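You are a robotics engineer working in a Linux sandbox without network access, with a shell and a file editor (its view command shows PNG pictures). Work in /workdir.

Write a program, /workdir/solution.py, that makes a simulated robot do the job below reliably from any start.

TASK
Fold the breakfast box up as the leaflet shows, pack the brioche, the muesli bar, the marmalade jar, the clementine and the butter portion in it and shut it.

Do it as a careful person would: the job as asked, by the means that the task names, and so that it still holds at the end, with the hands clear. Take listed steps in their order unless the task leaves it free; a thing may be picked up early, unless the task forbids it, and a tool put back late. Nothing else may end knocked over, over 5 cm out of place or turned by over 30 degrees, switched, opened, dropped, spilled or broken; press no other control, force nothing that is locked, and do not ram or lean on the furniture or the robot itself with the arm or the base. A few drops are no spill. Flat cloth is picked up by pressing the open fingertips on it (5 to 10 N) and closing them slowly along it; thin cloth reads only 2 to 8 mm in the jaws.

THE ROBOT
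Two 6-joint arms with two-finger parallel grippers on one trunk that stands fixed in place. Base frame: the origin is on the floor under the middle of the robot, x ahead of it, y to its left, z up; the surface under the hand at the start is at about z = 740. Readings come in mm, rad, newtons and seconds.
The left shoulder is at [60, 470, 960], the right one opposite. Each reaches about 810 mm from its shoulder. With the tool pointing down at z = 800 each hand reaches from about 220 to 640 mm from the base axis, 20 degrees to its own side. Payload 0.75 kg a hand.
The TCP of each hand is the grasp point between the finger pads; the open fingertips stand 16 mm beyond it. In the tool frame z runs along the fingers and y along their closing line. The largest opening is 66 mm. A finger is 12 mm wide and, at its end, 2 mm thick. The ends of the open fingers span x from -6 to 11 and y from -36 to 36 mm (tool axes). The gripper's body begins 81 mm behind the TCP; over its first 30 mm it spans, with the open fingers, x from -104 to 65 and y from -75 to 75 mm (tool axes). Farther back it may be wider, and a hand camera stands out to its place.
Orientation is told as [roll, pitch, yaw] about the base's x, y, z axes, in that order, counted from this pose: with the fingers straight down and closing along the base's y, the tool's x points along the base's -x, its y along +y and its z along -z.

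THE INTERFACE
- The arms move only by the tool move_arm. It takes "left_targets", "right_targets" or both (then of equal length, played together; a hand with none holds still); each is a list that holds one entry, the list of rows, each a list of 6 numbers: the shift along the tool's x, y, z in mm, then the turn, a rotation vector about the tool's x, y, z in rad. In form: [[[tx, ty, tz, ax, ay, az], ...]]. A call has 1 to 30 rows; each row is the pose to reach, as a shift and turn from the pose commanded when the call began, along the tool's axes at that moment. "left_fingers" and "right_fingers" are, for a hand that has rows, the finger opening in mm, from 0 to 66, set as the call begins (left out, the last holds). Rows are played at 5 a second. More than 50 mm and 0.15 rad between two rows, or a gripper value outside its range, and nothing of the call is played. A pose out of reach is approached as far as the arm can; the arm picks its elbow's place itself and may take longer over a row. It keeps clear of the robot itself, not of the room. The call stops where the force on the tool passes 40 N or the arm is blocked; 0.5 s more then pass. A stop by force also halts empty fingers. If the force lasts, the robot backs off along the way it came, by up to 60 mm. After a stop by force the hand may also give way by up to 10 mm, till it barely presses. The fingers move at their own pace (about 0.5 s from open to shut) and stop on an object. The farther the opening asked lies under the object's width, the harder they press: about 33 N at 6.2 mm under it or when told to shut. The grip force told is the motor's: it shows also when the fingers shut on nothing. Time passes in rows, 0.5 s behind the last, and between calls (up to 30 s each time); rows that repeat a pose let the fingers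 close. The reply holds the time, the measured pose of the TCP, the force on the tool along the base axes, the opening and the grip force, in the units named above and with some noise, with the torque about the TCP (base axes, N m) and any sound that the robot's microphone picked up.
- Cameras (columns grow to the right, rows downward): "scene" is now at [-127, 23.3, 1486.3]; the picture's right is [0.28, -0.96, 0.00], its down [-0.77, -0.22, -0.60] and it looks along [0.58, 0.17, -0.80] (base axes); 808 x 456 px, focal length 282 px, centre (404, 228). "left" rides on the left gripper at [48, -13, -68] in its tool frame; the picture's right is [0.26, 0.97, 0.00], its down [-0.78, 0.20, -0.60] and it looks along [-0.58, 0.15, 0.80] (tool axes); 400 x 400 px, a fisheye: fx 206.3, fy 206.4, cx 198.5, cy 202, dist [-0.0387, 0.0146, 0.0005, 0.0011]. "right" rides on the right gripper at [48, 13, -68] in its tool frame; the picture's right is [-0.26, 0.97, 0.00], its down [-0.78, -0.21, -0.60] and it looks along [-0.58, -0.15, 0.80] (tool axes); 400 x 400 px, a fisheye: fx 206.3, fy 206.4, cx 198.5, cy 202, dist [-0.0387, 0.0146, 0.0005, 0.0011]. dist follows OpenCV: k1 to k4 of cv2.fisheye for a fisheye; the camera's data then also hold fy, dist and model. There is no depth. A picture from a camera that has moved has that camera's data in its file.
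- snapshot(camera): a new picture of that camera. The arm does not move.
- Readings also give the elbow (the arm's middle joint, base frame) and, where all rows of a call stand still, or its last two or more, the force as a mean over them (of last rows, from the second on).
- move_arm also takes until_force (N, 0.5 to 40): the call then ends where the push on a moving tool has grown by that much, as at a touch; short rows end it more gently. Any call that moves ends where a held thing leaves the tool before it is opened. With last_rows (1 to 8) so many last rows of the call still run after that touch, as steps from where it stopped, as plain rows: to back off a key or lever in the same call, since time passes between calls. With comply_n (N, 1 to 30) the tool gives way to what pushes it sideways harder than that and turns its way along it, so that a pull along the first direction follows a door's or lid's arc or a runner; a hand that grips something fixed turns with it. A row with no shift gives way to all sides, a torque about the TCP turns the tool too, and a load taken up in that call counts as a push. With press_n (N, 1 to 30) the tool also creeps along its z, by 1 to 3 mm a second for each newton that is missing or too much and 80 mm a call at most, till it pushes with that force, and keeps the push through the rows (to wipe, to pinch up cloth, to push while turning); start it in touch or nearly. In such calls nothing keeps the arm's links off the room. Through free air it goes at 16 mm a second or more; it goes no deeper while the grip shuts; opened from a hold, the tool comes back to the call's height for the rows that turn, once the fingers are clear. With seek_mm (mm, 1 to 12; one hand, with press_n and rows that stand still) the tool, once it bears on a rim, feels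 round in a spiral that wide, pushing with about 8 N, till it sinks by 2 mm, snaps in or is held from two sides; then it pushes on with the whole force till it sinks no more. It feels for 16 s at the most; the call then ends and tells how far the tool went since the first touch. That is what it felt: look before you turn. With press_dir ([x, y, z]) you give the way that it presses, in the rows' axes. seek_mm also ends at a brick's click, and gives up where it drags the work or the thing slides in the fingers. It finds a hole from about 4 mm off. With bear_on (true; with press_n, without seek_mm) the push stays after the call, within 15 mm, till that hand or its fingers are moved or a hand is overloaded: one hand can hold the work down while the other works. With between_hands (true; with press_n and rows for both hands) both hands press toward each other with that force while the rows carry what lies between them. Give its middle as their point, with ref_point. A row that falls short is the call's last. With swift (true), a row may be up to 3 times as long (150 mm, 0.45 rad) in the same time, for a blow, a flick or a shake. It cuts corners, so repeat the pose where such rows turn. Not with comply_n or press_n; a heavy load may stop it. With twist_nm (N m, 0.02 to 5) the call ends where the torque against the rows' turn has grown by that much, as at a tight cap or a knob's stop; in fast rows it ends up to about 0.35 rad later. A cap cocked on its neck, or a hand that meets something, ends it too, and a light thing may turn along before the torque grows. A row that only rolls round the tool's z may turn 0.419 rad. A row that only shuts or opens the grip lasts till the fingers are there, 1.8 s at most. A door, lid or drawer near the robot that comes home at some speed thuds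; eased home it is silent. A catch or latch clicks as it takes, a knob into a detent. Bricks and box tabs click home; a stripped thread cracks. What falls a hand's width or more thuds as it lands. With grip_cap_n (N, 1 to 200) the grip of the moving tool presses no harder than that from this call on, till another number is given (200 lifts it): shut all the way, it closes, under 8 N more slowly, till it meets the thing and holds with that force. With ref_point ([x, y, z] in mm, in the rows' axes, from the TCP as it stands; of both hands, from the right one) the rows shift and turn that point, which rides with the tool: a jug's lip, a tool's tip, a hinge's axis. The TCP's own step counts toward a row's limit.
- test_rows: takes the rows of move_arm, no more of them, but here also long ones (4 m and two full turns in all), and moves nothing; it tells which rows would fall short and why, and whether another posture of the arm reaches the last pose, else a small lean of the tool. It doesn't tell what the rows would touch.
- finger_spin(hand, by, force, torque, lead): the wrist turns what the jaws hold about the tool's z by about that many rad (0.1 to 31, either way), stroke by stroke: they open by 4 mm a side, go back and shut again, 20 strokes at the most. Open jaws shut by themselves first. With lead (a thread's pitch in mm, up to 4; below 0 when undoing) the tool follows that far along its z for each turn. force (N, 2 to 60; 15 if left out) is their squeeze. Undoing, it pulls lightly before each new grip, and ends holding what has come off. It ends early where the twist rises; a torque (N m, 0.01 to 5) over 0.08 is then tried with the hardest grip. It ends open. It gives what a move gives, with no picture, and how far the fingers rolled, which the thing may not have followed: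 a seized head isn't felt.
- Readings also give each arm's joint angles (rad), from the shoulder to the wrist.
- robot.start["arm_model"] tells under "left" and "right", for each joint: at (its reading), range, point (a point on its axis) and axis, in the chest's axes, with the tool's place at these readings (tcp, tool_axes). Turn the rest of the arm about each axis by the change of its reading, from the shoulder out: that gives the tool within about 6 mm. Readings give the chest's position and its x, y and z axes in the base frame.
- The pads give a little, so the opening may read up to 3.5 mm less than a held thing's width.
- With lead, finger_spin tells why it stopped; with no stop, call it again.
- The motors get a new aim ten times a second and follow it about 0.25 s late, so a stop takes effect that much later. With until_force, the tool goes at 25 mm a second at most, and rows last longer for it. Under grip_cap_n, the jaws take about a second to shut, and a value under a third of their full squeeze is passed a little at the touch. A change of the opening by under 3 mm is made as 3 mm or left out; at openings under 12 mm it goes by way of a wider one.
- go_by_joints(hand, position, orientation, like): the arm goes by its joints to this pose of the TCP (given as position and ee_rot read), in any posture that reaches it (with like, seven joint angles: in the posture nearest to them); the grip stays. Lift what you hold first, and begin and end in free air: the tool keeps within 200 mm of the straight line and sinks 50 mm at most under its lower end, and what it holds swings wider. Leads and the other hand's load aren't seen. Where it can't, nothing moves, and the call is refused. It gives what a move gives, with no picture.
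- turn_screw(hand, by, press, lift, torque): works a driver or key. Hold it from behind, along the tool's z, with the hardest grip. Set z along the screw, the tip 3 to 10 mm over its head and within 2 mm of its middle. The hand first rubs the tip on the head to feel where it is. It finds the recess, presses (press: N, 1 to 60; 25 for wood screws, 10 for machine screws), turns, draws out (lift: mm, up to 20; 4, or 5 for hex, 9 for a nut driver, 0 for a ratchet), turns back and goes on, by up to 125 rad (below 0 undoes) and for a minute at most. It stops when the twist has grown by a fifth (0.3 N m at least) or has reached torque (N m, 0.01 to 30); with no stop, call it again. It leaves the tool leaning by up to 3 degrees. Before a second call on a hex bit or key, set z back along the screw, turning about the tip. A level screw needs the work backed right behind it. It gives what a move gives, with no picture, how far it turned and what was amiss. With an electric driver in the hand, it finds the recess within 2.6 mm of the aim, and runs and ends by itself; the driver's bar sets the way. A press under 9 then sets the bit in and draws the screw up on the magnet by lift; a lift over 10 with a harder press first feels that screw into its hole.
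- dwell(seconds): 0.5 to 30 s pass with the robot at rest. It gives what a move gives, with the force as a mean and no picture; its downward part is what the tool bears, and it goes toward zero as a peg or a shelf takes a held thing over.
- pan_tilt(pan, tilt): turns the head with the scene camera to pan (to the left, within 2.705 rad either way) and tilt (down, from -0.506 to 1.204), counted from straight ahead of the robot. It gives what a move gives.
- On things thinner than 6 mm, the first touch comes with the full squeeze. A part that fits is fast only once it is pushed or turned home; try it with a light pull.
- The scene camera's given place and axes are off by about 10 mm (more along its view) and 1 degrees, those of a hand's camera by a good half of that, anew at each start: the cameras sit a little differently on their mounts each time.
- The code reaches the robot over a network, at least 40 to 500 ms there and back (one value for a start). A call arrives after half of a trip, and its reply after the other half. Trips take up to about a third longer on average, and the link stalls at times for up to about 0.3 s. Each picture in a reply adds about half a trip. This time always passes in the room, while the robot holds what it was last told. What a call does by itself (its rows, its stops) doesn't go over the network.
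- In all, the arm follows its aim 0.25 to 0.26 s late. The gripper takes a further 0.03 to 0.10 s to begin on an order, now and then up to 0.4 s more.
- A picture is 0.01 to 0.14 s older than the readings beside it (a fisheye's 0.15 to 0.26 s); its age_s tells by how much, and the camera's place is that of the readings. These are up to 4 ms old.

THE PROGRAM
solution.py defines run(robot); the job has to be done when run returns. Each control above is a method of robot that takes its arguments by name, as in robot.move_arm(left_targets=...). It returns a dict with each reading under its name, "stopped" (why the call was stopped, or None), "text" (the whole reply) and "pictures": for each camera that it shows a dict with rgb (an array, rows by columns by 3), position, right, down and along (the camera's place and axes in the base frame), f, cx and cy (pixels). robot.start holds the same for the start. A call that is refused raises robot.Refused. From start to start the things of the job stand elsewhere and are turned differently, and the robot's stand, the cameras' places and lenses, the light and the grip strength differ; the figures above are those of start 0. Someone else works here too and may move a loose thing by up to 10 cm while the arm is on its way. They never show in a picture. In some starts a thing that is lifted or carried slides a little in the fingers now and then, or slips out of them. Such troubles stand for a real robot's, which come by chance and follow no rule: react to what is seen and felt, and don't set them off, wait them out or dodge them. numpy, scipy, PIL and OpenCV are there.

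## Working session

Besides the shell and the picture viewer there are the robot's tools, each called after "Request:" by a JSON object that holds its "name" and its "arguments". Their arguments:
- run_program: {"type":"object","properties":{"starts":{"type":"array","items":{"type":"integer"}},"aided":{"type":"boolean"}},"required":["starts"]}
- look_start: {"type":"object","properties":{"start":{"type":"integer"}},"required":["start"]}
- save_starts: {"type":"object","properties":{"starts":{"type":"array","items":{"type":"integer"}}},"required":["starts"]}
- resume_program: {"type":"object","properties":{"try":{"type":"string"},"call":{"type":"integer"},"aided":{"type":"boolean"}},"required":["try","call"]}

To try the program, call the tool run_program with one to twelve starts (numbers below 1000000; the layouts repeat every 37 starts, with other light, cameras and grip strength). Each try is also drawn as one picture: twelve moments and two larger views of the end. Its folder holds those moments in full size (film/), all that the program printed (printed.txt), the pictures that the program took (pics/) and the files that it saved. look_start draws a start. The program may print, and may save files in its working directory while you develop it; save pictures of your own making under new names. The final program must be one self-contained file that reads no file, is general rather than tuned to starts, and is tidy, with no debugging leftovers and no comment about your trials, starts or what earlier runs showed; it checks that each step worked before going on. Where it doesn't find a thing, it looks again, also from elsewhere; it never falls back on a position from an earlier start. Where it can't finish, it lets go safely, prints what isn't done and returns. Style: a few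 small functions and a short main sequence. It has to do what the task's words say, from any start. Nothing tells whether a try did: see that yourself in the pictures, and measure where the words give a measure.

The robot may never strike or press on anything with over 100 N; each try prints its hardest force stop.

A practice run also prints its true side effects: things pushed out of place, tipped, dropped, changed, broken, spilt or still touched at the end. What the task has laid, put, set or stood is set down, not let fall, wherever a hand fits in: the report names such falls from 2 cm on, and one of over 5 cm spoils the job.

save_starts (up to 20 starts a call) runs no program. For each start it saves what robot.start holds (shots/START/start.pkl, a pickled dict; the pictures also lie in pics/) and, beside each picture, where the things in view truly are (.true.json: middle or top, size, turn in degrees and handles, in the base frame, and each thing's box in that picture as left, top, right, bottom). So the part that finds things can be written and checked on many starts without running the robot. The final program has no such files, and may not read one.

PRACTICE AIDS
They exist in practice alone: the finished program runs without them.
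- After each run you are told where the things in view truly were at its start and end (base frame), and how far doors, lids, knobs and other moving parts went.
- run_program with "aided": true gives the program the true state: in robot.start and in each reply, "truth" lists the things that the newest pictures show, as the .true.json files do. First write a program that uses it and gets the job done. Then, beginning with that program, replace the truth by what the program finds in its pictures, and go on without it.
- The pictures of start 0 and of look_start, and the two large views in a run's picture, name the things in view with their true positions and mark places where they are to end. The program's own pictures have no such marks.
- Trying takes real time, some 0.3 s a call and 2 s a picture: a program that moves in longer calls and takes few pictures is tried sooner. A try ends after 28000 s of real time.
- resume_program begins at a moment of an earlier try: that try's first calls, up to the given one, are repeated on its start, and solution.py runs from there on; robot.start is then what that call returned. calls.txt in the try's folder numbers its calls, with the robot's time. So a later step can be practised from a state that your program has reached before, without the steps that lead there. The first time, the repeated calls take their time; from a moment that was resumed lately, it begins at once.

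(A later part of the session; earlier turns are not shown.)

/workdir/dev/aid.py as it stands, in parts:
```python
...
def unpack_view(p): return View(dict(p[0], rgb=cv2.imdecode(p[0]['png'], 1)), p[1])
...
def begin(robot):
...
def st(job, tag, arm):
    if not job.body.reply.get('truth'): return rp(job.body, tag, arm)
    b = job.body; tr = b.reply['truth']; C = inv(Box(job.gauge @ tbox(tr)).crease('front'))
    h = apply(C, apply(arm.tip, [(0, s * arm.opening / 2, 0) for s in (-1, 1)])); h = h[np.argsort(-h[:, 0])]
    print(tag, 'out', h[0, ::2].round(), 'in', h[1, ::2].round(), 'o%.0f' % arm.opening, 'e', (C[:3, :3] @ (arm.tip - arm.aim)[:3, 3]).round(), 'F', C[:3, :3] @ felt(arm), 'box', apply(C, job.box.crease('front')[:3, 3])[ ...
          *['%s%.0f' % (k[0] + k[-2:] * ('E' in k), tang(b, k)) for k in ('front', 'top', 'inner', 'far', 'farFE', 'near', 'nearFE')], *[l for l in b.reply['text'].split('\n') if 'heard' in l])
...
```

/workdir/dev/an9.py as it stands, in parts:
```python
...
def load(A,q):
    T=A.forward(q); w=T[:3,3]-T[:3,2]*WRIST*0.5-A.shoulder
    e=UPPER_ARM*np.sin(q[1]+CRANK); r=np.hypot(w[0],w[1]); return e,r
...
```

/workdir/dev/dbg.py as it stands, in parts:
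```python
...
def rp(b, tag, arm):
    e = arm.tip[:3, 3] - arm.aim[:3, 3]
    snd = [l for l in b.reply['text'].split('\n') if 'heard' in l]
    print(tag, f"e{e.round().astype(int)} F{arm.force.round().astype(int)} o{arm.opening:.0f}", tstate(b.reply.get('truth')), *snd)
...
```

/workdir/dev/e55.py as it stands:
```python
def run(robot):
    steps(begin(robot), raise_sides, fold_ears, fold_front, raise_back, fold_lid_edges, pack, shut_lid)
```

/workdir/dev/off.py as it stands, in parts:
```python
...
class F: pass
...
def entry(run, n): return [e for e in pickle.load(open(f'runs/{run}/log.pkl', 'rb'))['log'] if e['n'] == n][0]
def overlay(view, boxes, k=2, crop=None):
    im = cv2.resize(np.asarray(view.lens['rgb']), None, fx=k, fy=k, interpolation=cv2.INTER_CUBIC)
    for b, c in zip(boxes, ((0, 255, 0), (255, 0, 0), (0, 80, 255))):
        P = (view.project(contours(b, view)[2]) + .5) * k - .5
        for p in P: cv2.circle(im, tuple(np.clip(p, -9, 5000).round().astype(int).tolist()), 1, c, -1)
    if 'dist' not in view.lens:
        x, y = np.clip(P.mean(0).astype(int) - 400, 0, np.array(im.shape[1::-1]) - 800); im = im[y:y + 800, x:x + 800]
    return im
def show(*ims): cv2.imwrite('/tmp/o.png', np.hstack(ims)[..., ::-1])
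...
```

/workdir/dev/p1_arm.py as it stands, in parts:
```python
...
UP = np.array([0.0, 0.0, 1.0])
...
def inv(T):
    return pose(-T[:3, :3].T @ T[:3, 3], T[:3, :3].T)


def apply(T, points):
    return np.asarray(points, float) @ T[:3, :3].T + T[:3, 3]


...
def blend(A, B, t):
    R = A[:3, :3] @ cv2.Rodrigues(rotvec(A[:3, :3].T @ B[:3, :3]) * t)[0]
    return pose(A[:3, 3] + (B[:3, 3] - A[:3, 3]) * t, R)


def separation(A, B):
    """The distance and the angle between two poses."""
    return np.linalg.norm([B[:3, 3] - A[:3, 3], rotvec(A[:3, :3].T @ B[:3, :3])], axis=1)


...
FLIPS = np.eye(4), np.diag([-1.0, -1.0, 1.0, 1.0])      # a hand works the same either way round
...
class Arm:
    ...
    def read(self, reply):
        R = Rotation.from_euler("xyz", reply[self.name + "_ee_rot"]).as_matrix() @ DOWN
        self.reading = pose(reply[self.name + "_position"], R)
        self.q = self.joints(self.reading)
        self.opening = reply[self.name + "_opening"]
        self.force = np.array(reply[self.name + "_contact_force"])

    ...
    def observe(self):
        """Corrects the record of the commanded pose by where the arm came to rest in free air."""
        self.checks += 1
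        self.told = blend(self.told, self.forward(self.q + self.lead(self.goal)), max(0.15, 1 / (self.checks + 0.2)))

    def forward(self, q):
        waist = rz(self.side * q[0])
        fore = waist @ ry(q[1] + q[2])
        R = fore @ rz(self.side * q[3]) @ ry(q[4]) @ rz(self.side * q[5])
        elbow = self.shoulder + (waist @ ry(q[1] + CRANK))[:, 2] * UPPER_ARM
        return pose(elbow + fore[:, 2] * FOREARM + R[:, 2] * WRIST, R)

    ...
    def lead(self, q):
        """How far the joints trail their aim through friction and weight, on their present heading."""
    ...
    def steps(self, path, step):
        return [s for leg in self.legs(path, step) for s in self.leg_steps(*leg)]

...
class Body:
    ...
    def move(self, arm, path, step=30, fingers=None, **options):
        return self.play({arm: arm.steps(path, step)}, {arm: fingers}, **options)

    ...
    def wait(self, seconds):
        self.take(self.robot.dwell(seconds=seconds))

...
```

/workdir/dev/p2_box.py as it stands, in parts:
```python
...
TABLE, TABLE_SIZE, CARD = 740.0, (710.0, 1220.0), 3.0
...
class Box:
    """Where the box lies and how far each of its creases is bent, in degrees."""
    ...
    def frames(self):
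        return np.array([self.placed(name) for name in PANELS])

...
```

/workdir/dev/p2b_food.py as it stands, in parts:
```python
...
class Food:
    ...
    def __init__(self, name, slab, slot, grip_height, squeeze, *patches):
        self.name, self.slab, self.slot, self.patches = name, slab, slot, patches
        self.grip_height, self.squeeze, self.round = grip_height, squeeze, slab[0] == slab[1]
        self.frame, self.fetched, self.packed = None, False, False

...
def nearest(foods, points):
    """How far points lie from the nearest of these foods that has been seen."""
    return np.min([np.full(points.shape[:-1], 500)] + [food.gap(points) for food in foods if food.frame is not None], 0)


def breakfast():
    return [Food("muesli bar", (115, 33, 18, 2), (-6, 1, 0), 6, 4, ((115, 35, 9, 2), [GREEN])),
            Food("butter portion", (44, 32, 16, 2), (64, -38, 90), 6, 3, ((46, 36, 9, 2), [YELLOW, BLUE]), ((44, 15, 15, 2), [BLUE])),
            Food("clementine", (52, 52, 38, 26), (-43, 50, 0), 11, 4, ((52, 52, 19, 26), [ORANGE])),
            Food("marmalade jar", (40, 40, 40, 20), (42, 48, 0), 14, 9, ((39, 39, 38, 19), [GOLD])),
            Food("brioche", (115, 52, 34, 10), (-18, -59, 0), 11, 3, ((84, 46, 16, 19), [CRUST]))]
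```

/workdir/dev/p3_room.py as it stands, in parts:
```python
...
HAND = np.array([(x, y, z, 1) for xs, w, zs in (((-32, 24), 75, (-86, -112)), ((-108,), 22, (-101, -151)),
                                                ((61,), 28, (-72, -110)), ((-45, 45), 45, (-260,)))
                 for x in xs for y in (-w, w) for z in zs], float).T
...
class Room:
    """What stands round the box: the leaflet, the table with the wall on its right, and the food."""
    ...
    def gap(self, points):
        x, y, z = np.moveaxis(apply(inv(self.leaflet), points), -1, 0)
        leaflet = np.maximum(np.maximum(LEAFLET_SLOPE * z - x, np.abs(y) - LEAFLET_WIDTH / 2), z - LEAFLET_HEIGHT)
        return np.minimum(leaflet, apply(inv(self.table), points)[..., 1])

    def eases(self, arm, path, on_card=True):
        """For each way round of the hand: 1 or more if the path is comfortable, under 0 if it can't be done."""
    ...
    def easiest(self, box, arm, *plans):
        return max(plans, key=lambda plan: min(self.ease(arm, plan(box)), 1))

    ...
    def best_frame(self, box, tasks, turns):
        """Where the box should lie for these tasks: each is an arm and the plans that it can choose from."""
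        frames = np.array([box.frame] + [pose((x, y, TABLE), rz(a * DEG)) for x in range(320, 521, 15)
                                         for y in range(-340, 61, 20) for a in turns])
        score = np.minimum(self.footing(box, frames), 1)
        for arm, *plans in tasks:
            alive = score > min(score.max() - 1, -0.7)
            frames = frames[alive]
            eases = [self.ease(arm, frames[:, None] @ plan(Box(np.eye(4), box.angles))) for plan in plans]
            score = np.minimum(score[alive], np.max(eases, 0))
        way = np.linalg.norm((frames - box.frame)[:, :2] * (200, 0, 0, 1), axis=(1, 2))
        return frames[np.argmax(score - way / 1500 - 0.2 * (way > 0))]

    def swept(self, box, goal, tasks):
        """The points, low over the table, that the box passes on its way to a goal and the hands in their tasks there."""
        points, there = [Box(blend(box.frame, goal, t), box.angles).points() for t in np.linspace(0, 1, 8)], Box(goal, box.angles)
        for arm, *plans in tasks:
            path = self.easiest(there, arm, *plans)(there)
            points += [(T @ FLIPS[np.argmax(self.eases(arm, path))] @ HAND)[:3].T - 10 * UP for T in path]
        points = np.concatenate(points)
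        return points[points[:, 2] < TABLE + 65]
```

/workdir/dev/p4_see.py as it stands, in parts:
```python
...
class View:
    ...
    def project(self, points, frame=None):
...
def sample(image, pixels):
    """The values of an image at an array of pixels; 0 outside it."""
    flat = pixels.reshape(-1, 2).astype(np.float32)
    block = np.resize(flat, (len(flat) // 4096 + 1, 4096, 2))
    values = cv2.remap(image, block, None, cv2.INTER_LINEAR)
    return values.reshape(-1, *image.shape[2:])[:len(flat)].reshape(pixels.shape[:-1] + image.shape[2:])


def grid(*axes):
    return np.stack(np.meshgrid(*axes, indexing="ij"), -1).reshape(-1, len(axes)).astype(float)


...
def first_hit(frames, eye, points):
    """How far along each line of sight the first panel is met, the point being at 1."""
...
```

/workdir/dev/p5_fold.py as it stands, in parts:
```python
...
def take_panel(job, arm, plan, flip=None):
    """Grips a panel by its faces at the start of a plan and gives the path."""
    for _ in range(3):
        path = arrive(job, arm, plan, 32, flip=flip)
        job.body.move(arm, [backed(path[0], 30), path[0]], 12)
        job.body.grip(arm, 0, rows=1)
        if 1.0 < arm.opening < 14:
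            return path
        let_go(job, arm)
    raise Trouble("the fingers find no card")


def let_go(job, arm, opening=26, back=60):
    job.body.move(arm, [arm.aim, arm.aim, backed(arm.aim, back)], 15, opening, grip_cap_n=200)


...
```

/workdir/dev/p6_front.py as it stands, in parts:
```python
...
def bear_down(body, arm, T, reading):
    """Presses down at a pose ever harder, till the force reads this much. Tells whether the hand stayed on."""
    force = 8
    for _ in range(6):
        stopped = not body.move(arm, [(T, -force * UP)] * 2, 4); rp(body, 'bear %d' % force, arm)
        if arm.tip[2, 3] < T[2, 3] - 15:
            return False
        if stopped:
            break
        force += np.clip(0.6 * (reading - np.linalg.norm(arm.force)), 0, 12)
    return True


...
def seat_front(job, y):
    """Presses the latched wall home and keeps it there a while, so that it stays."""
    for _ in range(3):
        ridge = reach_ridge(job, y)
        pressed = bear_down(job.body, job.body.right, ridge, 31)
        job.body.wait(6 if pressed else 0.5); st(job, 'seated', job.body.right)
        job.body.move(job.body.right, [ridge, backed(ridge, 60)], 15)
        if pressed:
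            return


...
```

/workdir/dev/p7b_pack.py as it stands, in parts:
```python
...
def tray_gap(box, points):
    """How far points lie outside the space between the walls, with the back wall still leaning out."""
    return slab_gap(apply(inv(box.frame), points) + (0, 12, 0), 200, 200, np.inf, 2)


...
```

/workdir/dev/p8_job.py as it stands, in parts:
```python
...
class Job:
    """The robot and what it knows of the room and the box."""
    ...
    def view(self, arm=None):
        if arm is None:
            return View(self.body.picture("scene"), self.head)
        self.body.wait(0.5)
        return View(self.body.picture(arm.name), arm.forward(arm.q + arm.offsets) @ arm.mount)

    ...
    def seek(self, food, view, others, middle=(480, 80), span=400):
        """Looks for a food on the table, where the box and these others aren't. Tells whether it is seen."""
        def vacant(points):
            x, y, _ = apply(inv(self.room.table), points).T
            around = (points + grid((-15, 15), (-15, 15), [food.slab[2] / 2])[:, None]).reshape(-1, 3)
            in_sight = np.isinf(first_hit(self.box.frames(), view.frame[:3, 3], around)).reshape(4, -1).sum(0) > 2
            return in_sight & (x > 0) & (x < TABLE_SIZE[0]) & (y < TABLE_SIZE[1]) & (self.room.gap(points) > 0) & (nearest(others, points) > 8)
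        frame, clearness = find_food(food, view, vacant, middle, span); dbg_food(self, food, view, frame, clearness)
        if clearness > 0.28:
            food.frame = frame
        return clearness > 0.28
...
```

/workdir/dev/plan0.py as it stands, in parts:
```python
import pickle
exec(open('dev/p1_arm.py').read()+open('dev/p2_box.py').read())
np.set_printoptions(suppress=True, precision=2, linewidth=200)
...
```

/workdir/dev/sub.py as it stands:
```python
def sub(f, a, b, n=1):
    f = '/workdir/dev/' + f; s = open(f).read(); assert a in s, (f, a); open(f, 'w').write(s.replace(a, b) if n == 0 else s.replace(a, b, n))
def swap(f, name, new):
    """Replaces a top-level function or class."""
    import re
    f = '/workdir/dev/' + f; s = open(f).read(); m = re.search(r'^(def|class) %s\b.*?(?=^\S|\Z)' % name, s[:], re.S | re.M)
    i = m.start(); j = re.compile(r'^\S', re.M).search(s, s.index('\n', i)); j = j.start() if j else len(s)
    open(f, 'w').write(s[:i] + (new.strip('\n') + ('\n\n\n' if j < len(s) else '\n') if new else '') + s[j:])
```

View /tmp/o.png

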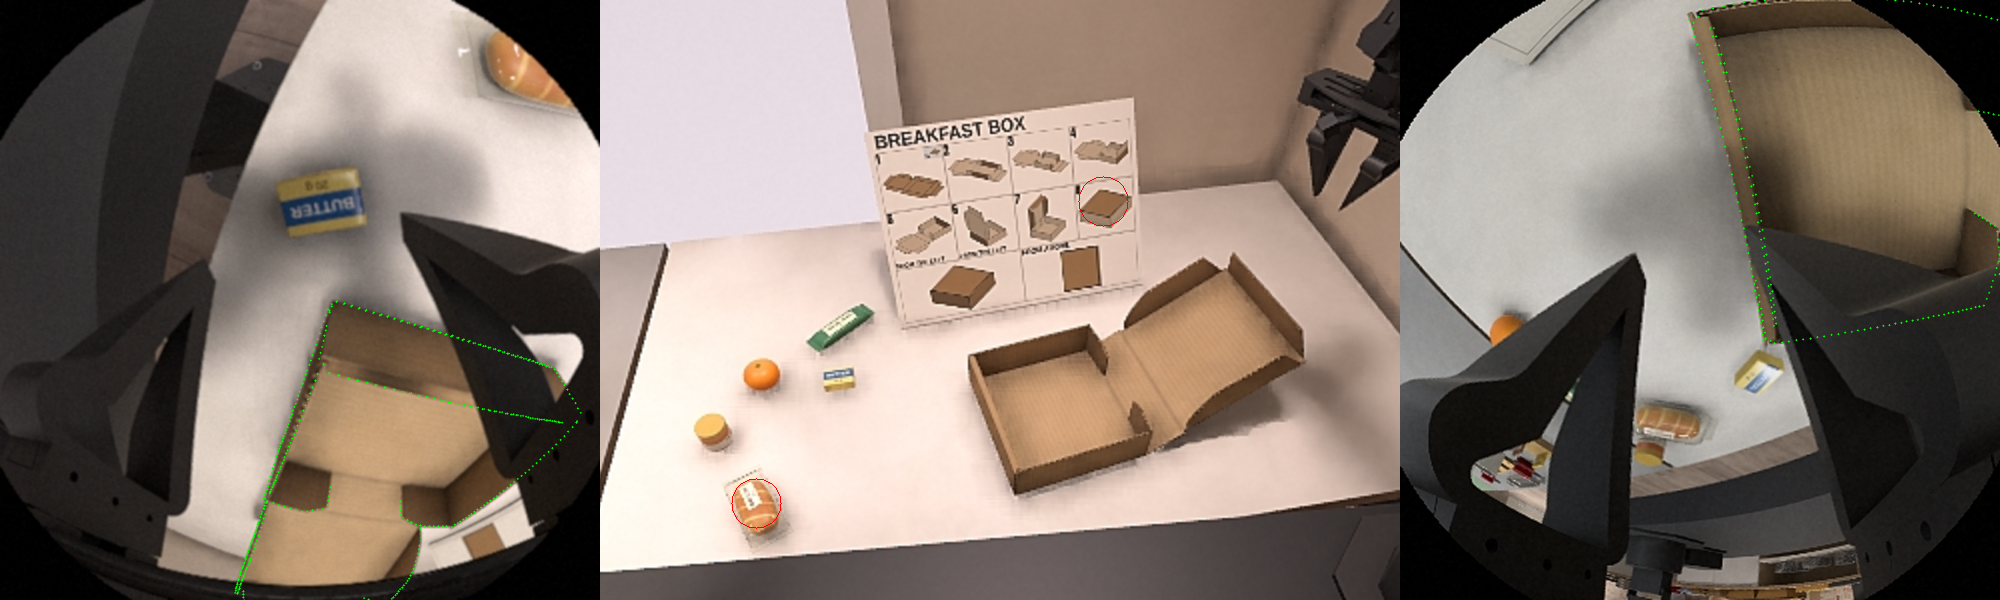

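```bash
cd /workdir; python - <<'EOF'
exec(open('/workdir/dev/sub.py').read())
sub('p5_fold.py', """        if 1.0 < arm.opening < 14:
            return path
        let_go(job, arm)""", """        if 1.0 < arm.opening < 14:
            return path
        rp(job.body, 'no card', arm)
        let_go(job, arm)""")
EOF
cat > dev/e56.py <<'EOF'
def run(robot):
    steps(begin(robot), raise_back)
EOF
./res 111_start14:raise_back dev/e56.py
```

```text
resume 111_start14 call 420
```

Request:
{"name": "resume_program", "arguments": {"try": "111_start14", "call": 420, "aided": true}}

```text
start 14: the program ran to its end; ended at 1017 s after 23 calls; force stops 1, the hardest at 49 N; side effects: none; picture: runs/112_start14/film.png
truly, at the start (base frame, mm): breakfast box middle [383.0, -285.0, 741.0], turned -162.0 degrees; brioche middle [333.0, 151.0, 757.0], turned 38.0 degrees; breakfast box inside top [383.0, -287.0, 743.0], turned -162.0 degrees; muesli bar middle [450.0, 67.0, 749.0], turned 108.0 degrees; marmalade jar middle [569.0, 118.0, 760.0], turned 103.0 degrees; clementine middle [539.0, -74.0, 759.0], turned -147.0 degrees; butter portion middle [334.0, 17.0, 748.0], turned 111.0 degrees; breakfast box left side middle [507.0, -246.0, 741.0], turned to 0.0 degrees (shut 90.0, open 0.0); breakfast box left back ear middle [544.0, -363.0, 741.0], turned to 0.0 degrees (shut 90.0, open 0.0); breakfast box back wall middle [421.0, -405.0, 741.0], turned to -0.0 degrees (shut 90.0, open 0.0); breakfast box left front ear middle [470.0, -129.0, 741.0], turned to -0.0 degrees (shut 90.0, open 0.0); breakfast box front wall middle [345.0, -165.0, 741.0], turned to -0.0 degrees (shut 90.0, open 0.0); breakfast box wall top middle [335.0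, -134.0, 741.0], turned to -0.0 degrees (shut 90.0, open 0.0); breakfast box right side middle [258.0, -325.0, 741.0], turned to 0.0 degrees (shut 90.0, open 0.0); leaflet middle [737.0, -263.0, 873.0], turned -99.0 degrees; breakfast box right back ear middle [295.0, -441.0, 741.0], turned to 0.0 degrees (shut 90.0, open 0.0)
truly, at the end (base frame, mm): breakfast box middle [445.0, -170.0, 742.0], turned 151.0 degrees; brioche middle [333.0, 151.0, 757.0], turned 38.0 degrees; breakfast box inside top [444.0, -172.0, 743.0], turned 151.0 degrees; muesli bar middle [445.0, 222.0, 749.0], turned 1.0 degrees; marmalade jar middle [302.0, 222.0, 760.0], turned -108.0 degrees; clementine middle [540.0, 198.0, 759.0], turned -27.0 degrees; butter portion middle [334.0, 17.0, 748.0], turned 111.0 degrees; breakfast box wall top middle [491.0, -88.0, 799.0], turned to 92.8 degrees (shut 90.0, open 0.0); breakfast box front wall middle [492.0, -86.0, 771.0], turned to 89.5 degrees (shut 90.0, open 0.0); breakfast box inner wall middle [489.0, -92.0, 771.0], turned to 86.4 degrees (shut 90.0, open 0.0); breakfast box left front ear middle [554.0, -124.0, 771.0], turned to 89.6 degrees (shut 90.0, open 0.0); breakfast box right front ear middle [428.0, -53.0, 771.0], turned to 89.6 degrees (shut 90.0, open 0.0); breakfast box left side middle [534.0, -220.0, 771.0], turned to 89.7 degrees (shut 90.0, open 0.0); breakfast box right side middle [357.0, -121.0, 771.0], turned to 89.7 degrees (shut 90.0, open 0.0); breakfast box left back ear middle [462.0, -288.0, 771.0], turned to 86.1 degrees (shut 90.0, open 0.0); breakfast box right back ear middle [336.0, -218.0, 771.0], turned to 85.3 degrees (shut 90.0, open 0.0)
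truly, parts that move: breakfast box left side turns from 90 (shut) to 0 (open) degrees: 0 at the start, -0.7 to 146.7 on the way, 89.7 at the end; breakfast box left back ear turns from 90 (shut) to 0 (open) degrees: 0 at the start, -26 to 150.4 on the way, 86.1 at the end; breakfast box back wall turns from 90 (shut) to 0 (open) degrees: -0 at the start, -1.5 to 1.6 on the way, -0 at the end; breakfast box left front ear turns from 90 (shut) to 0 (open) degrees: -0 at the start, -24.6 to 148.2 on the way, 89.6 at the end; breakfast box front wall turns from 90 (shut) to 0 (open) degrees: -0 at the start, -2.4 to 91 on the way, 89.5 at the end; breakfast box wall top turns from 90 (shut) to 0 (open) degrees: -0 at the start, -0.8 to 94.1 on the way, 92.8 at the end; breakfast box right side turns from 90 (shut) to 0 (open) degrees: 0 at the start, -0.1 to 146.1 on the way, 89.7 at the end; breakfast box right back ear turns from 90 (shut) to 0 (open) degrees: 0 at the start, -24.5 to 149.5 on the way, 85.3 at the end
```

```bash
cd /workdir; ./sec 112_start14 raise_back zzz 150 | head -20; grep -n '!!' runs/111_start14/log.txt runs/111_start16/log.txt runs/111_start12/log.txt | cut -c1-150
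```

```text
== raise_back 420 t=970
frame [ 425. -120.    0.] foot 0.8 [1.7, 1.2, 0.7, 0.9, 3.0, 2.4] 1s
  look 426 box[445, -170] -29 top=93 front=90 inner=86 farFE=90 nearFE=90 far=90 near=90 farBE=86 nearBE=85 
no card e[17 15 46] F[2 1 2] o0 box[445, -170] -29 
  look 433 box[445, -170] -29 
no card e[15 12 39] F[2 2 3] o0 box[445, -170] -29 
  look 440 box[445, -170] -29 
no card e[13 12 33] F[1 2 3] o0 box[445, -170] -29 
  for step in ss: mark(job, step.__name__); step(job)
<run_path>.Trouble: the fingers find no card

runs/111_start14/log.txt:35:  !! stopped in row 6 (right hand): the force on the tool passed its limit at 49 N (the readings are from after the stop);
runs/111_start16/log.txt:105:  !! stopped in row 2 (right hand): the force on the tool passed its limit at 40 N (the readings are from after the stop)
runs/111_start16/log.txt:189:  !! right hand out of reach, approached as far as the arm can: row 1 (row 1: joint 2 at its end (1 is at the shoulder); 
runs/111_start16/log.txt:190:  !! stopped in row 4 (right hand): the force on the tool passed its limit at 40 N (the readings are from after the stop)
runs/111_start16/log.txt:192:  !! right hand out of reach, approached as far as the arm can: row 1 (row 1: joint 2 at its end (1 is at the shoulder); 
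runs/111_start16/log.txt:194:  !! right hand out of reach, approached as far as the arm can: row 1 (row 1: joint 2 at its end (1 is at the shoulder); 
runs/111_start16/log.txt:195:  !! stopped in row 4 (right hand): the force on the tool passed its limit at 40 N (the readings are from after the stop)
runs/111_start16/log.txt:197:  !! right hand out of reach, approached as far as the arm can: row 1 (row 1: joint 2 at its end (1 is at the shoulder); 
runs/111_start16/log.txt:198:  !! stopped in row 3 (right hand): the force on the tool passed its limit at 40 N (the readings are from after the stop)
runs/111_start16/log.txt:200:  !! right hand out of reach, approached as far as the arm can: row 1 (row 1: joint 2 at its end (1 is at the shoulder); 
runs/111_start16/log.txt:202:  !! right hand out of reach, approached as far as the arm can: row 16 (row 16: joint 2 at its end (1 is at the shoulder)
runs/111_start16/log.txt:203:  !! right hand out of reach, approached as far as the arm can: row 9 (row 9: joint 2 at its end (1 is at the shoulder); 
runs/111_start16/log.txt:205:  !! right hand out of reach, approached as far as the arm can: row 2 (row 2: joint 2 at its end (1 is at the shoulder); 
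runs/111_start16/log.txt:207:  !! right hand out of reach, approached as far as the arm can: row 1 (row 1: joint 2 at its end (1 is at the shoulder); 
runs/111_start16/log.txt:208:  !! stopped in row 4 (right hand): the force on the tool passed its limit at 40 N (the readings are from after the stop)
runs/111_start16/log.txt:210:  !! right hand out of reach, approached as far as the arm can: row 1 (row 1: joint 2 at its end (1 is at the shoulder); 
runs/111_start16/log.txt:212:  !! right hand out of reach, approached as far as the arm can: row 1 (row 1: joint 2 at its end (1 is at the shoulder); 
runs/111_start16/log.txt:214:  !! right hand out of reach, approached as far as the arm can: row 2 (row 2: joint 2 at its end (1 is at the shoulder); 
runs/111_start16/log.txt:216:  !! right hand out of reach, approached as far as the arm can: row 2 (row 2: joint 2 at its end (1 is at the shoulder); 
runs/111_start16/log.txt:218:  !! right hand out of reach, approached as far as the arm can: row 2 (row 2: joint 2 at its end (1 is at the shoulder); 
runs/111_start16/log.txt:220:  !! right hand out of reach, approached as far as the arm can: row 16 (row 16: joint 2 at its end (1 is at the shoulder)
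runs/111_start16/log.txt:221:  !! right hand out of reach, approached as far as the arm can: row 11 (row 11: joint 2 at its end (1 is at the shoulder)
runs/111_start16/log.txt:223:  !! right hand out of reach, approached as far as the arm can: row 1 (row 1: joint 2 at its end (1 is at the shoulder); 
runs/111_start16/log.txt:225:  !! right hand out of reach, approached as far as the arm can: row 1 (row 1: joint 2 at its end (1 is at the shoulder); 
runs/111_start16/log.txt:226:  !! stopped in row 3 (right hand): the force on the tool passed its limit at 40 N (the readings are from after the stop)
runs/111_start16/log.txt:228:  !! right hand out of reach, approached as far as the arm can: row 1 (row 1: joint 2 at its end (1 is at the shoulder); 
runs/111_start16/log.txt:229:  !! stopped in row 3 (right hand): the force on the tool passed its limit at 40 N (the readings are from after the stop)
runs/111_start16/log.txt:231:  !! right hand out of reach, approached as far as the arm can: row 1 (row 1: joint 2 at its end (1 is at the shoulder); 
runs/111_start16/log.txt:232:  !! stopped in row 4 (right hand): the force on the tool passed its limit at 40 N (the readings are from after the stop)
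runs/111_start12/log.txt:23:  !! stopped in row 10 (right hand): the force on the tool passed its limit at 40 N (the readings are from after the stop)
runs/111_start12/log.txt:157:  !! stopped in row 11 (right hand): the held thing left the tool; the commanded pose is now the measured one
```

```bash
cd /workdir; sed -n 396,421p runs/111_start14/calls.txt | tr '\n' ';'; ./sec 111_start14 fold_front raise_back 120 | tail -22
```

```text
396 929.6 s move_arm;397 931.4 s move_arm;398 932.4 s move_arm;399 933.4 s move_arm;400 934.4 s move_arm;401 935.4 s move_arm;402 936.4 s move_arm;403 943.0 s dwell;404 944.8 s move_arm;405 949.6 s move_arm;406 950.7 s dwell;407 950.8 s snapshot;408 950.9 s snapshot;409 953.0 s move_arm;410 954.8 s move_arm;411 955.8 s move_arm;412 956.9 s move_arm;413 957.9 s move_arm;414 958.9 s move_arm;415 959.9 s move_arm;416 967.0 s dwell;417 968.8 s move_arm;418 969.9 s dwell;419 970.0 s snapshot;420 970.1 s snapshot;421 970.5 s snapshot;bear 24 e[-4  0 -1] F[13  9 30] o29 box[445, -170] -29 
bear 24 e[-4  0 -1] F[16 12 29] o29 box[445, -170] -29 
borne out [ 1. 62.] in [-6. 61.] o29 e [-2.  3. -1.] F [-4.6  1.9 -6.5] box [2. 0.] f90 t81 i100 f89 fFEnan n89 nFEnan
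o13 out [ 5. 30.] in [-8. 31.] o13 e [-4. -1.  6.] F [0.4 0.1 0.4] box [3. 1.] f90 t90 i90 f89 fFEnan n89 nFEnan
out out [13. 98.] in [-11.  98.] o24 e [-1. -1.  4.] F [0.8 2.  5.6] box [3. 1.] f90 t90 i90 f89 fFEnan n89 nFEnan
gone out [ 1. 61.] in [-5. 60.] o29 e [-3.  4. -2.] F [-4.8  2.  -5. ] box [3. 1.] f90 t91 i89 f89 fFEnan n89 nFEnan
  look 395 box[445, -171] -29 top=90 inner=89 
bear 8 e[-3 -3 -2] F[-2 -4 12] o30 box[445, -171] -29 
bear 18 e[-4 -4 -3] F[-2 -4 21] o30 box[445, -171] -29 
bear 24 e[-4 -4 -3] F[ 4  3 28] o30 box[445, -171] -29 
bear 25 e[-4 -4 -3] F[ 3  3 28] o30 box[445, -171] -29 top=92 
bear 27 e[-4 -4 -3] F[ 7  7 34] o29 box[445, -171] -29 top=93 inner=87 near=90 
bear 27 e[-4 -4 -3] F[-2 -2 30] o29 box[445, -171] -29 far=90 
seated out [-4. 60.] in [-10.  59.] o29 e [-6.  2. -3.] F [  0.4  -0.2 -23. ] box [0. 1.] f90 t94 i86 f90 fFEnan n90 nFE
  look 408 box[445, -170] -29 
bear 8 e[-3 -1 -3] F[-2  0 12] o30 box[445, -170, 743] -29 t1 
bear 19 e[-4 -3 -3] F[ 5  3 22] o30 box[445, -170] -29 
bear 23 e[-4 -3 -3] F[ 0  0 26] o29 box[445, -170] -29 
bear 27 e[-4 -3 -3] F[ 2  1 27] o29 box[445, -170] -29 
bear 29 e[-4 -3 -3] F[12  9 37] o29 box[445, -170] -29 
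bear 29 e[-4 -3 -3] F[12  9 36] o29 box[445, -170] -29 
seated out [-4. 61.] in [-10.  60.] o30 e [-5.  3. -3.] F [  0.2  -0.1 -24.4] box [ 0. -1.] f90 t93 i86 f90 fFEnan n90 n
```

```bash
cd /workdir; cat > solution.py <<'EOF'
def run(robot):
    r = robot.dwell(seconds=6); print(r['stopped']); print([l for l in r['text'].split('\n') if not l.startswith(('left_', 'chest', 'head', 'right_e', 'right_j'))])
EOF
```

```text
(no output)
```

Request:
{"name": "resume_program", "arguments": {"try": "111_start14", "call": 415}}

```text
start 14: the program ran to its end; ended at 967 s after 1 calls; force stops 1, the hardest at 49 N; side effects: bb box roll is still touched; picture: runs/113_start14/film.png
truly, at the start (base frame, mm): breakfast box middle [383.0, -285.0, 741.0], turned -162.0 degrees; brioche middle [333.0, 151.0, 757.0], turned 38.0 degrees; breakfast box inside top [383.0, -287.0, 743.0], turned -162.0 degrees; muesli bar middle [450.0, 67.0, 749.0], turned 108.0 degrees; marmalade jar middle [569.0, 118.0, 760.0], turned 103.0 degrees; clementine middle [539.0, -74.0, 759.0], turned -147.0 degrees; butter portion middle [334.0, 17.0, 748.0], turned 111.0 degrees; breakfast box left side middle [507.0, -246.0, 741.0], turned to 0.0 degrees (shut 90.0, open 0.0); breakfast box left back ear middle [544.0, -363.0, 741.0], turned to 0.0 degrees (shut 90.0, open 0.0); breakfast box back wall middle [421.0, -405.0, 741.0], turned to -0.0 degrees (shut 90.0, open 0.0); breakfast box left front ear middle [470.0, -129.0, 741.0], turned to -0.0 degrees (shut 90.0, open 0.0); breakfast box front wall middle [345.0, -165.0, 741.0], turned to -0.0 degrees (shut 90.0, open 0.0); breakfast box wall top middle [335.0, -134.0, 741.0], turned to -0.0 degrees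 (shut 90.0, open 0.0); breakfast box right side middle [258.0, -325.0, 741.0], turned to 0.0 degrees (shut 90.0, open 0.0); leaflet middle [737.0, -263.0, 873.0], turned -99.0 degrees; breakfast box right back ear middle [295.0, -441.0, 741.0], turned to 0.0 degrees (shut 90.0, open 0.0)
truly, at the end (base frame, mm): breakfast box middle [445.0, -170.0, 741.0], turned 151.0 degrees; brioche middle [333.0, 151.0, 757.0], turned 38.0 degrees; breakfast box inside top [444.0, -172.0, 743.0], turned 151.0 degrees; muesli bar middle [445.0, 222.0, 749.0], turned 1.0 degrees; marmalade jar middle [302.0, 222.0, 760.0], turned -108.0 degrees; clementine middle [540.0, 198.0, 759.0], turned -27.0 degrees; butter portion middle [334.0, 17.0, 748.0], turned 111.0 degrees; breakfast box wall top middle [491.0, -89.0, 799.0], turned to 92.9 degrees (shut 90.0, open 0.0); breakfast box left front ear middle [554.0, -124.0, 771.0], turned to 89.7 degrees (shut 90.0, open 0.0); breakfast box inner wall middle [489.0, -92.0, 771.0], turned to 86.4 degrees (shut 90.0, open 0.0); breakfast box front wall middle [492.0, -86.0, 771.0], turned to 90.1 degrees (shut 90.0, open 0.0); breakfast box left side middle [534.0, -220.0, 771.0], turned to 89.7 degrees (shut 90.0, open 0.0); breakfast box right front ear middle [428.0, -53.0, 771.0], turned to 89.7 degrees (shut 90.0, open 0.0); breakfast box right side middle [356.0, -121.0, 771.0], turned to 89.7 degrees (shut 90.0, open 0.0); breakfast box left back ear middle [462.0, -289.0, 771.0], turned to 86.1 degrees (shut 90.0, open 0.0); breakfast box right back ear middle [336.0, -218.0, 771.0], turned to 85.3 degrees (shut 90.0, open 0.0)
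truly, parts that move: breakfast box left side turns from 90 (shut) to 0 (open) degrees: 0 at the start, -0.7 to 146.7 on the way, 89.7 at the end; breakfast box left back ear turns from 90 (shut) to 0 (open) degrees: 0 at the start, -26 to 150.4 on the way, 86.1 at the end; breakfast box back wall turns from 90 (shut) to 0 (open) degrees: -0 at the start, -1.5 to 1.6 on the way, 0.2 at the end; breakfast box left front ear turns from 90 (shut) to 0 (open) degrees: -0 at the start, -24.6 to 148.2 on the way, 89.7 at the end; breakfast box front wall turns from 90 (shut) to 0 (open) degrees: -0 at the start, -2.4 to 91 on the way, 90.1 at the end; breakfast box wall top turns from 90 (shut) to 0 (open) degrees: -0 at the start, -0.8 to 94.1 on the way, 92.9 at the end; breakfast box right side turns from 90 (shut) to 0 (open) degrees: 0 at the start, -0.1 to 146.1 on the way, 89.7 at the end; breakfast box right back ear turns from 90 (shut) to 0 (open) degrees: 0 at the start, -24.5 to 149.5 on the way, 85.3 at the end
None
['time_s: 967.0', 'right_position: [518.0, -111.2, 816.3]', 'right_contact_force: [0.5, 0.5, 3.1]', 'right_mean force: [1.38, 1.04, 3.87]', 'right_torque: [-0.01, 0.1, -0.01]', 'right_opening: 29.8', 'right_finger_force: 0.1', 'stops so far: 1, the hardest at 49 N']
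```

```bash
cd /workdir; ./mk dev/e55.py; cat > /tmp/a.py <<'EOF'
ims = []
for n in (294, 305, 312):
    e = entry('111_start9', n); v = unpack_view(e['views'][1]); ims.append(overlay(v, [Box(*e['got'])])[100:700, 50:700])
show(*ims)
EOF
python dev/off.py /tmp/a.py; for s in 2 3 10 12 13 14 15 16 17; do ./sec 111_start$s fold_ears fold_front | grep -E '^over|^frame' | sed -E 's/.*box//; s/foot.*//; s/ +/ /g' | tail -5 | tr '\n' ' '; echo; done
```

```text
frame [ 408. -275. 1.]  [400, -273] 1 farBE=146 far=81  [401, -273] 1 nearFE=150 near=83  [400, -274] 1 t1 nearBE=150 front=-2 farBE=85  [399, -274] 0 farFE=144  
frame [ 439. -341. 13.]  [442, -341] 14 farBE=148  [442, -341] 14 nearFE=150  [443, -341] 14 nearBE=150 farBE=86  [443, -341] 14 farFE=150  
frame [ 366. -202. -0.]  [361, -205] -1 farBE=146 far=80  [361, -204] 0 nearFE=149  [361, -205, 743] 0 nearBE=149 farBE=85  [360, -205] -1 farFE=150 far=83  
frame [ 393. -259. 1.]  [392, -261] -1 farBE=147 far=82  [393, -261, 743] 0 nearFE=150 front=-2  [392, -261] -1 nearBE=150 farBE=86  [391, -261] -1 farFE=145  
frame [ 411. -264. -1.]  [411, -259] 1 farBE=151 far=87  [411, -259] 1 nearFE=149 near=81  [411, -259] 1 nearBE=149 farBE=86  [410, -259] 0 farFE=148  
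frame [ 407. -302. -0.]  [412, -301] 0 farBE=150  [413, -301, 743] 0 nearFE=150 front=-2  [413, -301] 0 nearBE=150 farBE=86  [412, -301] 0 farFE=148  
frame [ 409. -297. 0.]  [408, -291] 1 farBE=150 far=83  [409, -291, 743] 1 nearFE=150 near=83  [409, -292] 1 nearBE=150 front=-2 farBE=86  [407, -292] 1 farFE=148  
frame [ 410. -278. 0.]  [411, -280] 0 farBE=149 far=82  [412, -280, 743] 0 nearFE=149 near=83 front=-2  [412, -280] 0 nearBE=149 farBE=86  [409, -281, 743] -1 farFE=145  
frame [ 409. -279. 1.]  [405, -280] 0 farBE=148 far=82  [405, -280] 0 nearFE=150 near=83  [405, -280] 0 nearBE=149 farBE=86  [404, -281] 0 farFE=147  
```

View /tmp/o.png

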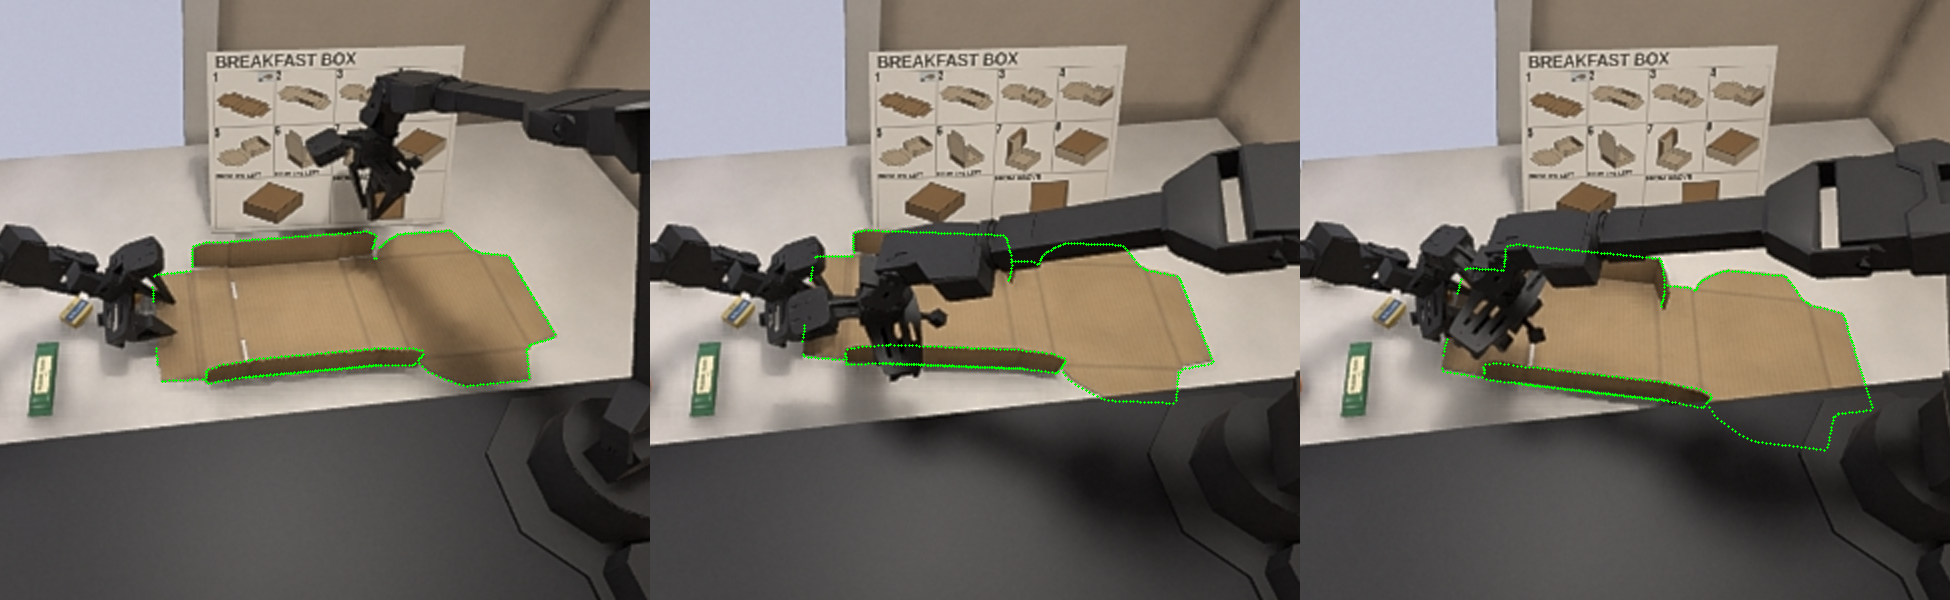

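```bash
cd /workdir; sed -n 153,164p runs/111_start12/log.txt | cut -c1-140; grep -c "left the tool" runs/1[01]*/log.txt | grep -v ':0'; cat > /tmp/a.py <<'EOF'
d = pickle.load(open('runs/111_start13/log.pkl', 'rb')); e = [e for e in d['flog'] if e['n'] == 463][0]; view = unpack_view(e['view'])
table = sample(view.tone, view.project(grid(range(290, 700, 12), range(-200, 400, 12), [TABLE])))
print(np.exp(np.median(table[table[:, 2] >= np.percentile(table[:, 2], 90) - 0.25], 0)), np.percentile(table[:, 2], (50, 80, 90, 95, 99)))
print(view.rgb[60, 250], view.rgb[100, 180])
EOF
python dev/off.py /tmp/a.py; ls dev/t_*
```

```text
set hand[-0.  1. -6.] box[-41. 198.  10.] yaw-75 tilt1 g4.0 e[ 4  0 -1] F[-1  1  2] o30 box[391, -124, 741] 13 t0 
  food 536 butt H 0.70 [2.6 4.7 0.1]
butter portion right 3.15 [307.  65. -60.] [ 463. -143.  -76.] tilt 6
grip hand[ 5. -2. -6.] box[-41. 197.   8.] yaw-75 tilt0 g4.1 e[ 1 -2 -4] F[ -4 -12   3] o42 box[391, -124, 741] 13 t0 
  !! stopped in row 11 (right hand): the held thing left the tool; the commanded pose is now the measured one
set hand[13. 24. 70.] box[-37. 199.   8.] yaw-80 tilt0 g0.1 e[0 0 0] F[-2 -4 -1] o21 box[391, -124, 741] 13 t0 
  food 548 butt H 0.70 [ 2.   5.  -0.1]
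butter portion right 3.15 [310.  67. -65.] [ 463. -143.  -76.] tilt 6
grip hand[ 5. -2. -6.] box[-37. 199.   8.] yaw-80 tilt0 g4.6 e[ 2 -1 -4] F[-4 -8  2] o42 box[391, -124, 741] 13 t0 
  look 556 box[391, -124, 741] 13 t0  ERR [ 1.3 -0.2 -0.2] {'far wing': (89, 86)}
set hand[ 3. -2. -6.] box[ 63. -43.  11.] yaw88 tilt0 g5.0 e[ 0 -1 -1] F[1 1 2] o42 box[391, -124, 741] 13 t0 
  food 564 mues H 0.49 [ 1.6 -1.1  1.7]
runs/109_start5/log.txt:1
runs/111_start10/log.txt:3
runs/111_start12/log.txt:1
runs/111_start3/log.txt:1
[208.2 172.3 134.2] [0.  4.1 4.9 5.2 5.5]
[213.4 197.9 189.9] [190.4 178.7 169.4]
dev/t_cal.py
dev/t_cal2.py
dev/t_clear.py
dev/t_food.py
dev/t_lay.py
dev/t_pack.py
dev/t_track.py
dev/t_zone.py
```

```bash
cd /workdir; for s in 10 3; do grep -B1 -A1 "left the tool" runs/111_start$s/log.txt | sed -E 's/; the commanded.*//; s/box\[[0-9]+, .*//' | cut -c1-120; done; cat dev/t_food.py
```

```text
grip hand[  2.  -0. -11.] box[212. 109.  20.] yaw-60 tilt0 g7.0 e[-4 -1 -6] F[-4  4  2] o39 
  !! stopped in row 14 (left hand): the held thing left the tool
set hand[-12.  15.  42.] box[160. 135.  20.] yaw-21 tilt0 g0.0 e[0 0 0] F[0 1 0] o14 
--
grip hand[ -2.  -0. -10.] box[195. 296.  17.] yaw29 tilt0 g3.0 e[-1  2 -4] F[-8  5  2] o51 
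  !! stopped in row 6 (left hand): the held thing left the tool
set hand[-15.  -0.   9.] box[177. 295.  17.] yaw35 tilt0 g2.7 e[0 0 0] F[-3  1  0] o46 
--
grip hand[ 1.  1. -9.] box[-51. 249.   9.] yaw54 tilt0 g5.1 e[ 1 -3 -6] F[-2 -6  3] o33 
  !! stopped in row 6 (right hand): the held thing left the tool
set hand[ 1. 10. 59.] box[-58. 258.   9.] yaw43 tilt0 g0.0 e[0 0 0] F[ 4 10  0] o11 
grip hand[  1.   1. -11.] box[-70. 209.  20.] yaw11 tilt0 g5.8 e[-2 -2 -5] F[ 0 -1  1] o39 
  !! stopped in row 8 (right hand): the held thing left the tool
set hand[-1.  4. 71.] box[-65. 209.  20.] yaw7 tilt0 g0.1 e[0 0 0] F[-1 -4  0] o15 
ALL = pickle.load(open('dev/all.pkl', 'rb')); S = {}
for n in range(37):
    s = pickle.load(open(f'shots/{n}/start.pkl', 'rb')); v = View(s['pictures']['scene']); T = ALL[n]
    room = Room(find_leaflet(v), find_table(v)); box = Box(tbox(list(T.values())))
    def vacant(p):
        x, y, _ = apply(inv(room.table), p).T
        return (room.gap(p) > 10) & (x > -20) & (x < TABLE_SIZE[0]) & (y < TABLE_SIZE[1]) & np.isinf(first_hit(box.frames(), v.frame[:3, 3], p))
    o = []; t0 = time.time()
    for f in breakfast():
        F, sc = find_food(f, v, vacant, (480, 100), 390); t = T[f.name]; e = place_of(F) - (*t['centre'][:2], t['yaw']); e[2] = 0 if f.round else (e[2] + 90) % 180 - 90
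        F2, sc2 = find_food(f, v, lambda p: vacant(p) & (np.linalg.norm(p - F[:3, 3], axis=1) > f.slab[0] * .8), (480, 100), 390)
        o.append((*e, sc * 100, sc2 * 100))
    o = np.array(o); o[:, :2] -= np.median(o[:, :2], 0)
    print(n, *['%3d%4d%4d %2d/%2d |' % tuple(x.round()) for x in o], '%.1f' % (time.time() - t0), flush=True)
```

```bash
cd /workdir; cat > /tmp/ed.py <<'EOF'
exec(open('/workdir/dev/sub.py').read())
sub('p1_arm.py', """        self.checks += 1
        self.told = blend(self.told, self.forward(self.q + self.lead(self.goal)), max(0.15, 1 / (self.checks + 0.2)))
""", """        likely = self.forward(self.q + self.lead(self.goal))
        self.checks = 1 + self.checks * (separation(self.told, likely)[0] < 12)
        self.told = blend(self.told, likely, max(0.15, 1 / (self.checks + 0.1)))
""")
sub('p6_front.py', """        job.body.wait(6 if pressed else 0.5); st(job, 'seated', job.body.right)
""", """        st(job, 'seated', job.body.right)
""")
sub('p6_front.py', """    for _ in range(6):
        stopped = not body.move(arm, [(T, -force * UP)] * 2, 4)""", """    for rows in (2, 2, 2, 2, 4, 12):
        stopped = not body.move(arm, [(T, -force * UP)] * rows, 4)""")
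sub('p6_front.py', "ridge, 31)", "ridge, 30)")
sub('p3_room.py', """            points += [(T @ FLIPS[np.argmax(self.eases(arm, path))] @ HAND)[:3].T - 10 * UP for T in path]
""", """            points += [apply(T @ FLIPS[np.argmax(self.eases(arm, path))], hand) - 10 * UP for T in path]
""")
sub('p3_room.py', """        for arm, *plans in tasks:
            path = self.easiest(""", """        hand = np.concatenate([HAND[:3].T * (1, y, 1) * size for y, size in grid(np.linspace(-1, 1, 7), (0.4, 0.7, 1))])
        for arm, *plans in tasks:
            path = self.easiest(""")
sub('p4_see.py', """    table = sample(view.tone, view.project(grid(range(290, 700, 12), range(-200, 400, 12), [TABLE])))
    red, green, blue = np.moveaxis(view.tone - np.median(table[table[:, 2] >= np.percentile(table[:, 2], 90) - 0.25], 0), -1, 0)
""", """    table = sample(view.tone, view.project(grid(range(220, 700, 12), range(-200, 400, 12), [TABLE])))
    red, green, blue = np.moveaxis(view.tone - np.median(table[table[:, 2] >= np.sort(table[:, 2])[-50] - 0.2], 0), -1, 0)
""")
sub('p8_job.py', """        def vacant(points):
            x, y, _ = apply(inv(self.room.table), points).T
            around = (points + grid((-15, 15), (-15, 15), [food.slab[2] / 2])[:, None]).reshape(-1, 3)
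            in_sight = np.isinf(first_hit(self.box.frames(), view.frame[:3, 3], around)).reshape(4, -1).sum(0) > 2
            return in_sight & (x > 0) & (x < TABLE_SIZE[0]) & (y < TABLE_SIZE[1]) & (self.room.gap(points) > 0) & (nearest(others, points) > 8)
""", """        def vacant(points):
            (x, y, _), eye = apply(inv(self.room.table), points).T, view.frame[:3, 3]
            around = (points + grid((-15, 15), (-15, 15), [food.slab[2] / 2])[:, None]).reshape(-1, 3)
            card = np.sort(first_hit(self.box.frames(), eye, around).reshape(4, -1), 0)[1]
            in_sight = np.isinf(card) | (food.fell_in & (card > 1) & (tray_gap(self.box, points) < 0))
            in_sight &= self.room.gap(np.linspace(points, eye, 16)).min(0) > 0
            return in_sight & (x > 0) & (x < TABLE_SIZE[0]) & (y < TABLE_SIZE[1]) & (nearest(others, points) > 8)
""")
sub('p2b_food.py', "self.frame, self.fetched, self.packed = None, False, False", "self.frame, self.misses, self.fetched, self.fell_in, self.packed = None, 0, False, False, False")
EOF
python /tmp/ed.py; ./mk dev/e55.py; cat > dev/t_food2.py <<'EOF'
import glob, os
R_ = {}
for f in sorted(glob.glob(os.environ['G'] + '/log.pkl')):
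    d = pickle.load(open(f, 'rb')); rb = F(); rb.start = s; job = Job(rb); job.room = Room(*d['room']); seen = set()
    for e in d['flog']:
        v = unpack_view(e['view']); food = [x for x in breakfast() if x.name == e['name']][0]; t = [t for t in e['truth'] if t['name'] == food.name]
        if v.distant or not t or e['n'] < 45: continue
        c = apply(d['gauge'], t[0]['centre']); key = (food.name, *(c / 20).round())
        if key in seen: continue
        seen.add(key); job.box = Box(*e['box']); out = []
        globals()['dbg_food'] = lambda job, food, view, frame, c: out.append((frame, c))
        job.seek(food, v, [], c[:2], 120); err = np.linalg.norm(out[0][0][:2, 3] - c[:2])
        R_.setdefault(food.name, []).append((out[0][1], err))
        if out[0][1] < 0.36 or err > 7: print(f[5:-8], e['n'], food.name, '%.2f %.1f' % (out[0][1], err), c.round())
for k, v in R_.items(): v = np.array(v); print(k, len(v), (np.percentile(v[:, 0], (0, 10, 50)) * 100).round(), np.percentile(v[:, 1], (50, 90, 100)))
EOF
G='runs/111_*' python dev/off.py dev/t_food2.py
```

```text
111_start12 577 muesli bar 0.51 7.2 [283.  61. 749.]
111_start15 241 brioche 0.45 135.8 [382.  72. 757.]
111_start15 551 muesli bar 0.48 7.2 [285.  65. 749.]
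111_start2 462 clementine 0.60 8.4 [614. -28. 759.]
111_start2 541 brioche 0.35 3.1 [284.  61. 757.]
butter portion 16 [69. 70. 73.] [2.8 4.3 5.4]
marmalade jar 16 [68. 77. 94.] [1.5 2.9 4.1]
clementine 11 [53. 60. 67.] [2.  3.4 8.4]
brioche 16 [35. 40. 47.] [  2.5   4.8 135.8]
muesli bar 18 [46. 48. 51.] [3.7 6.6 7.2]
```

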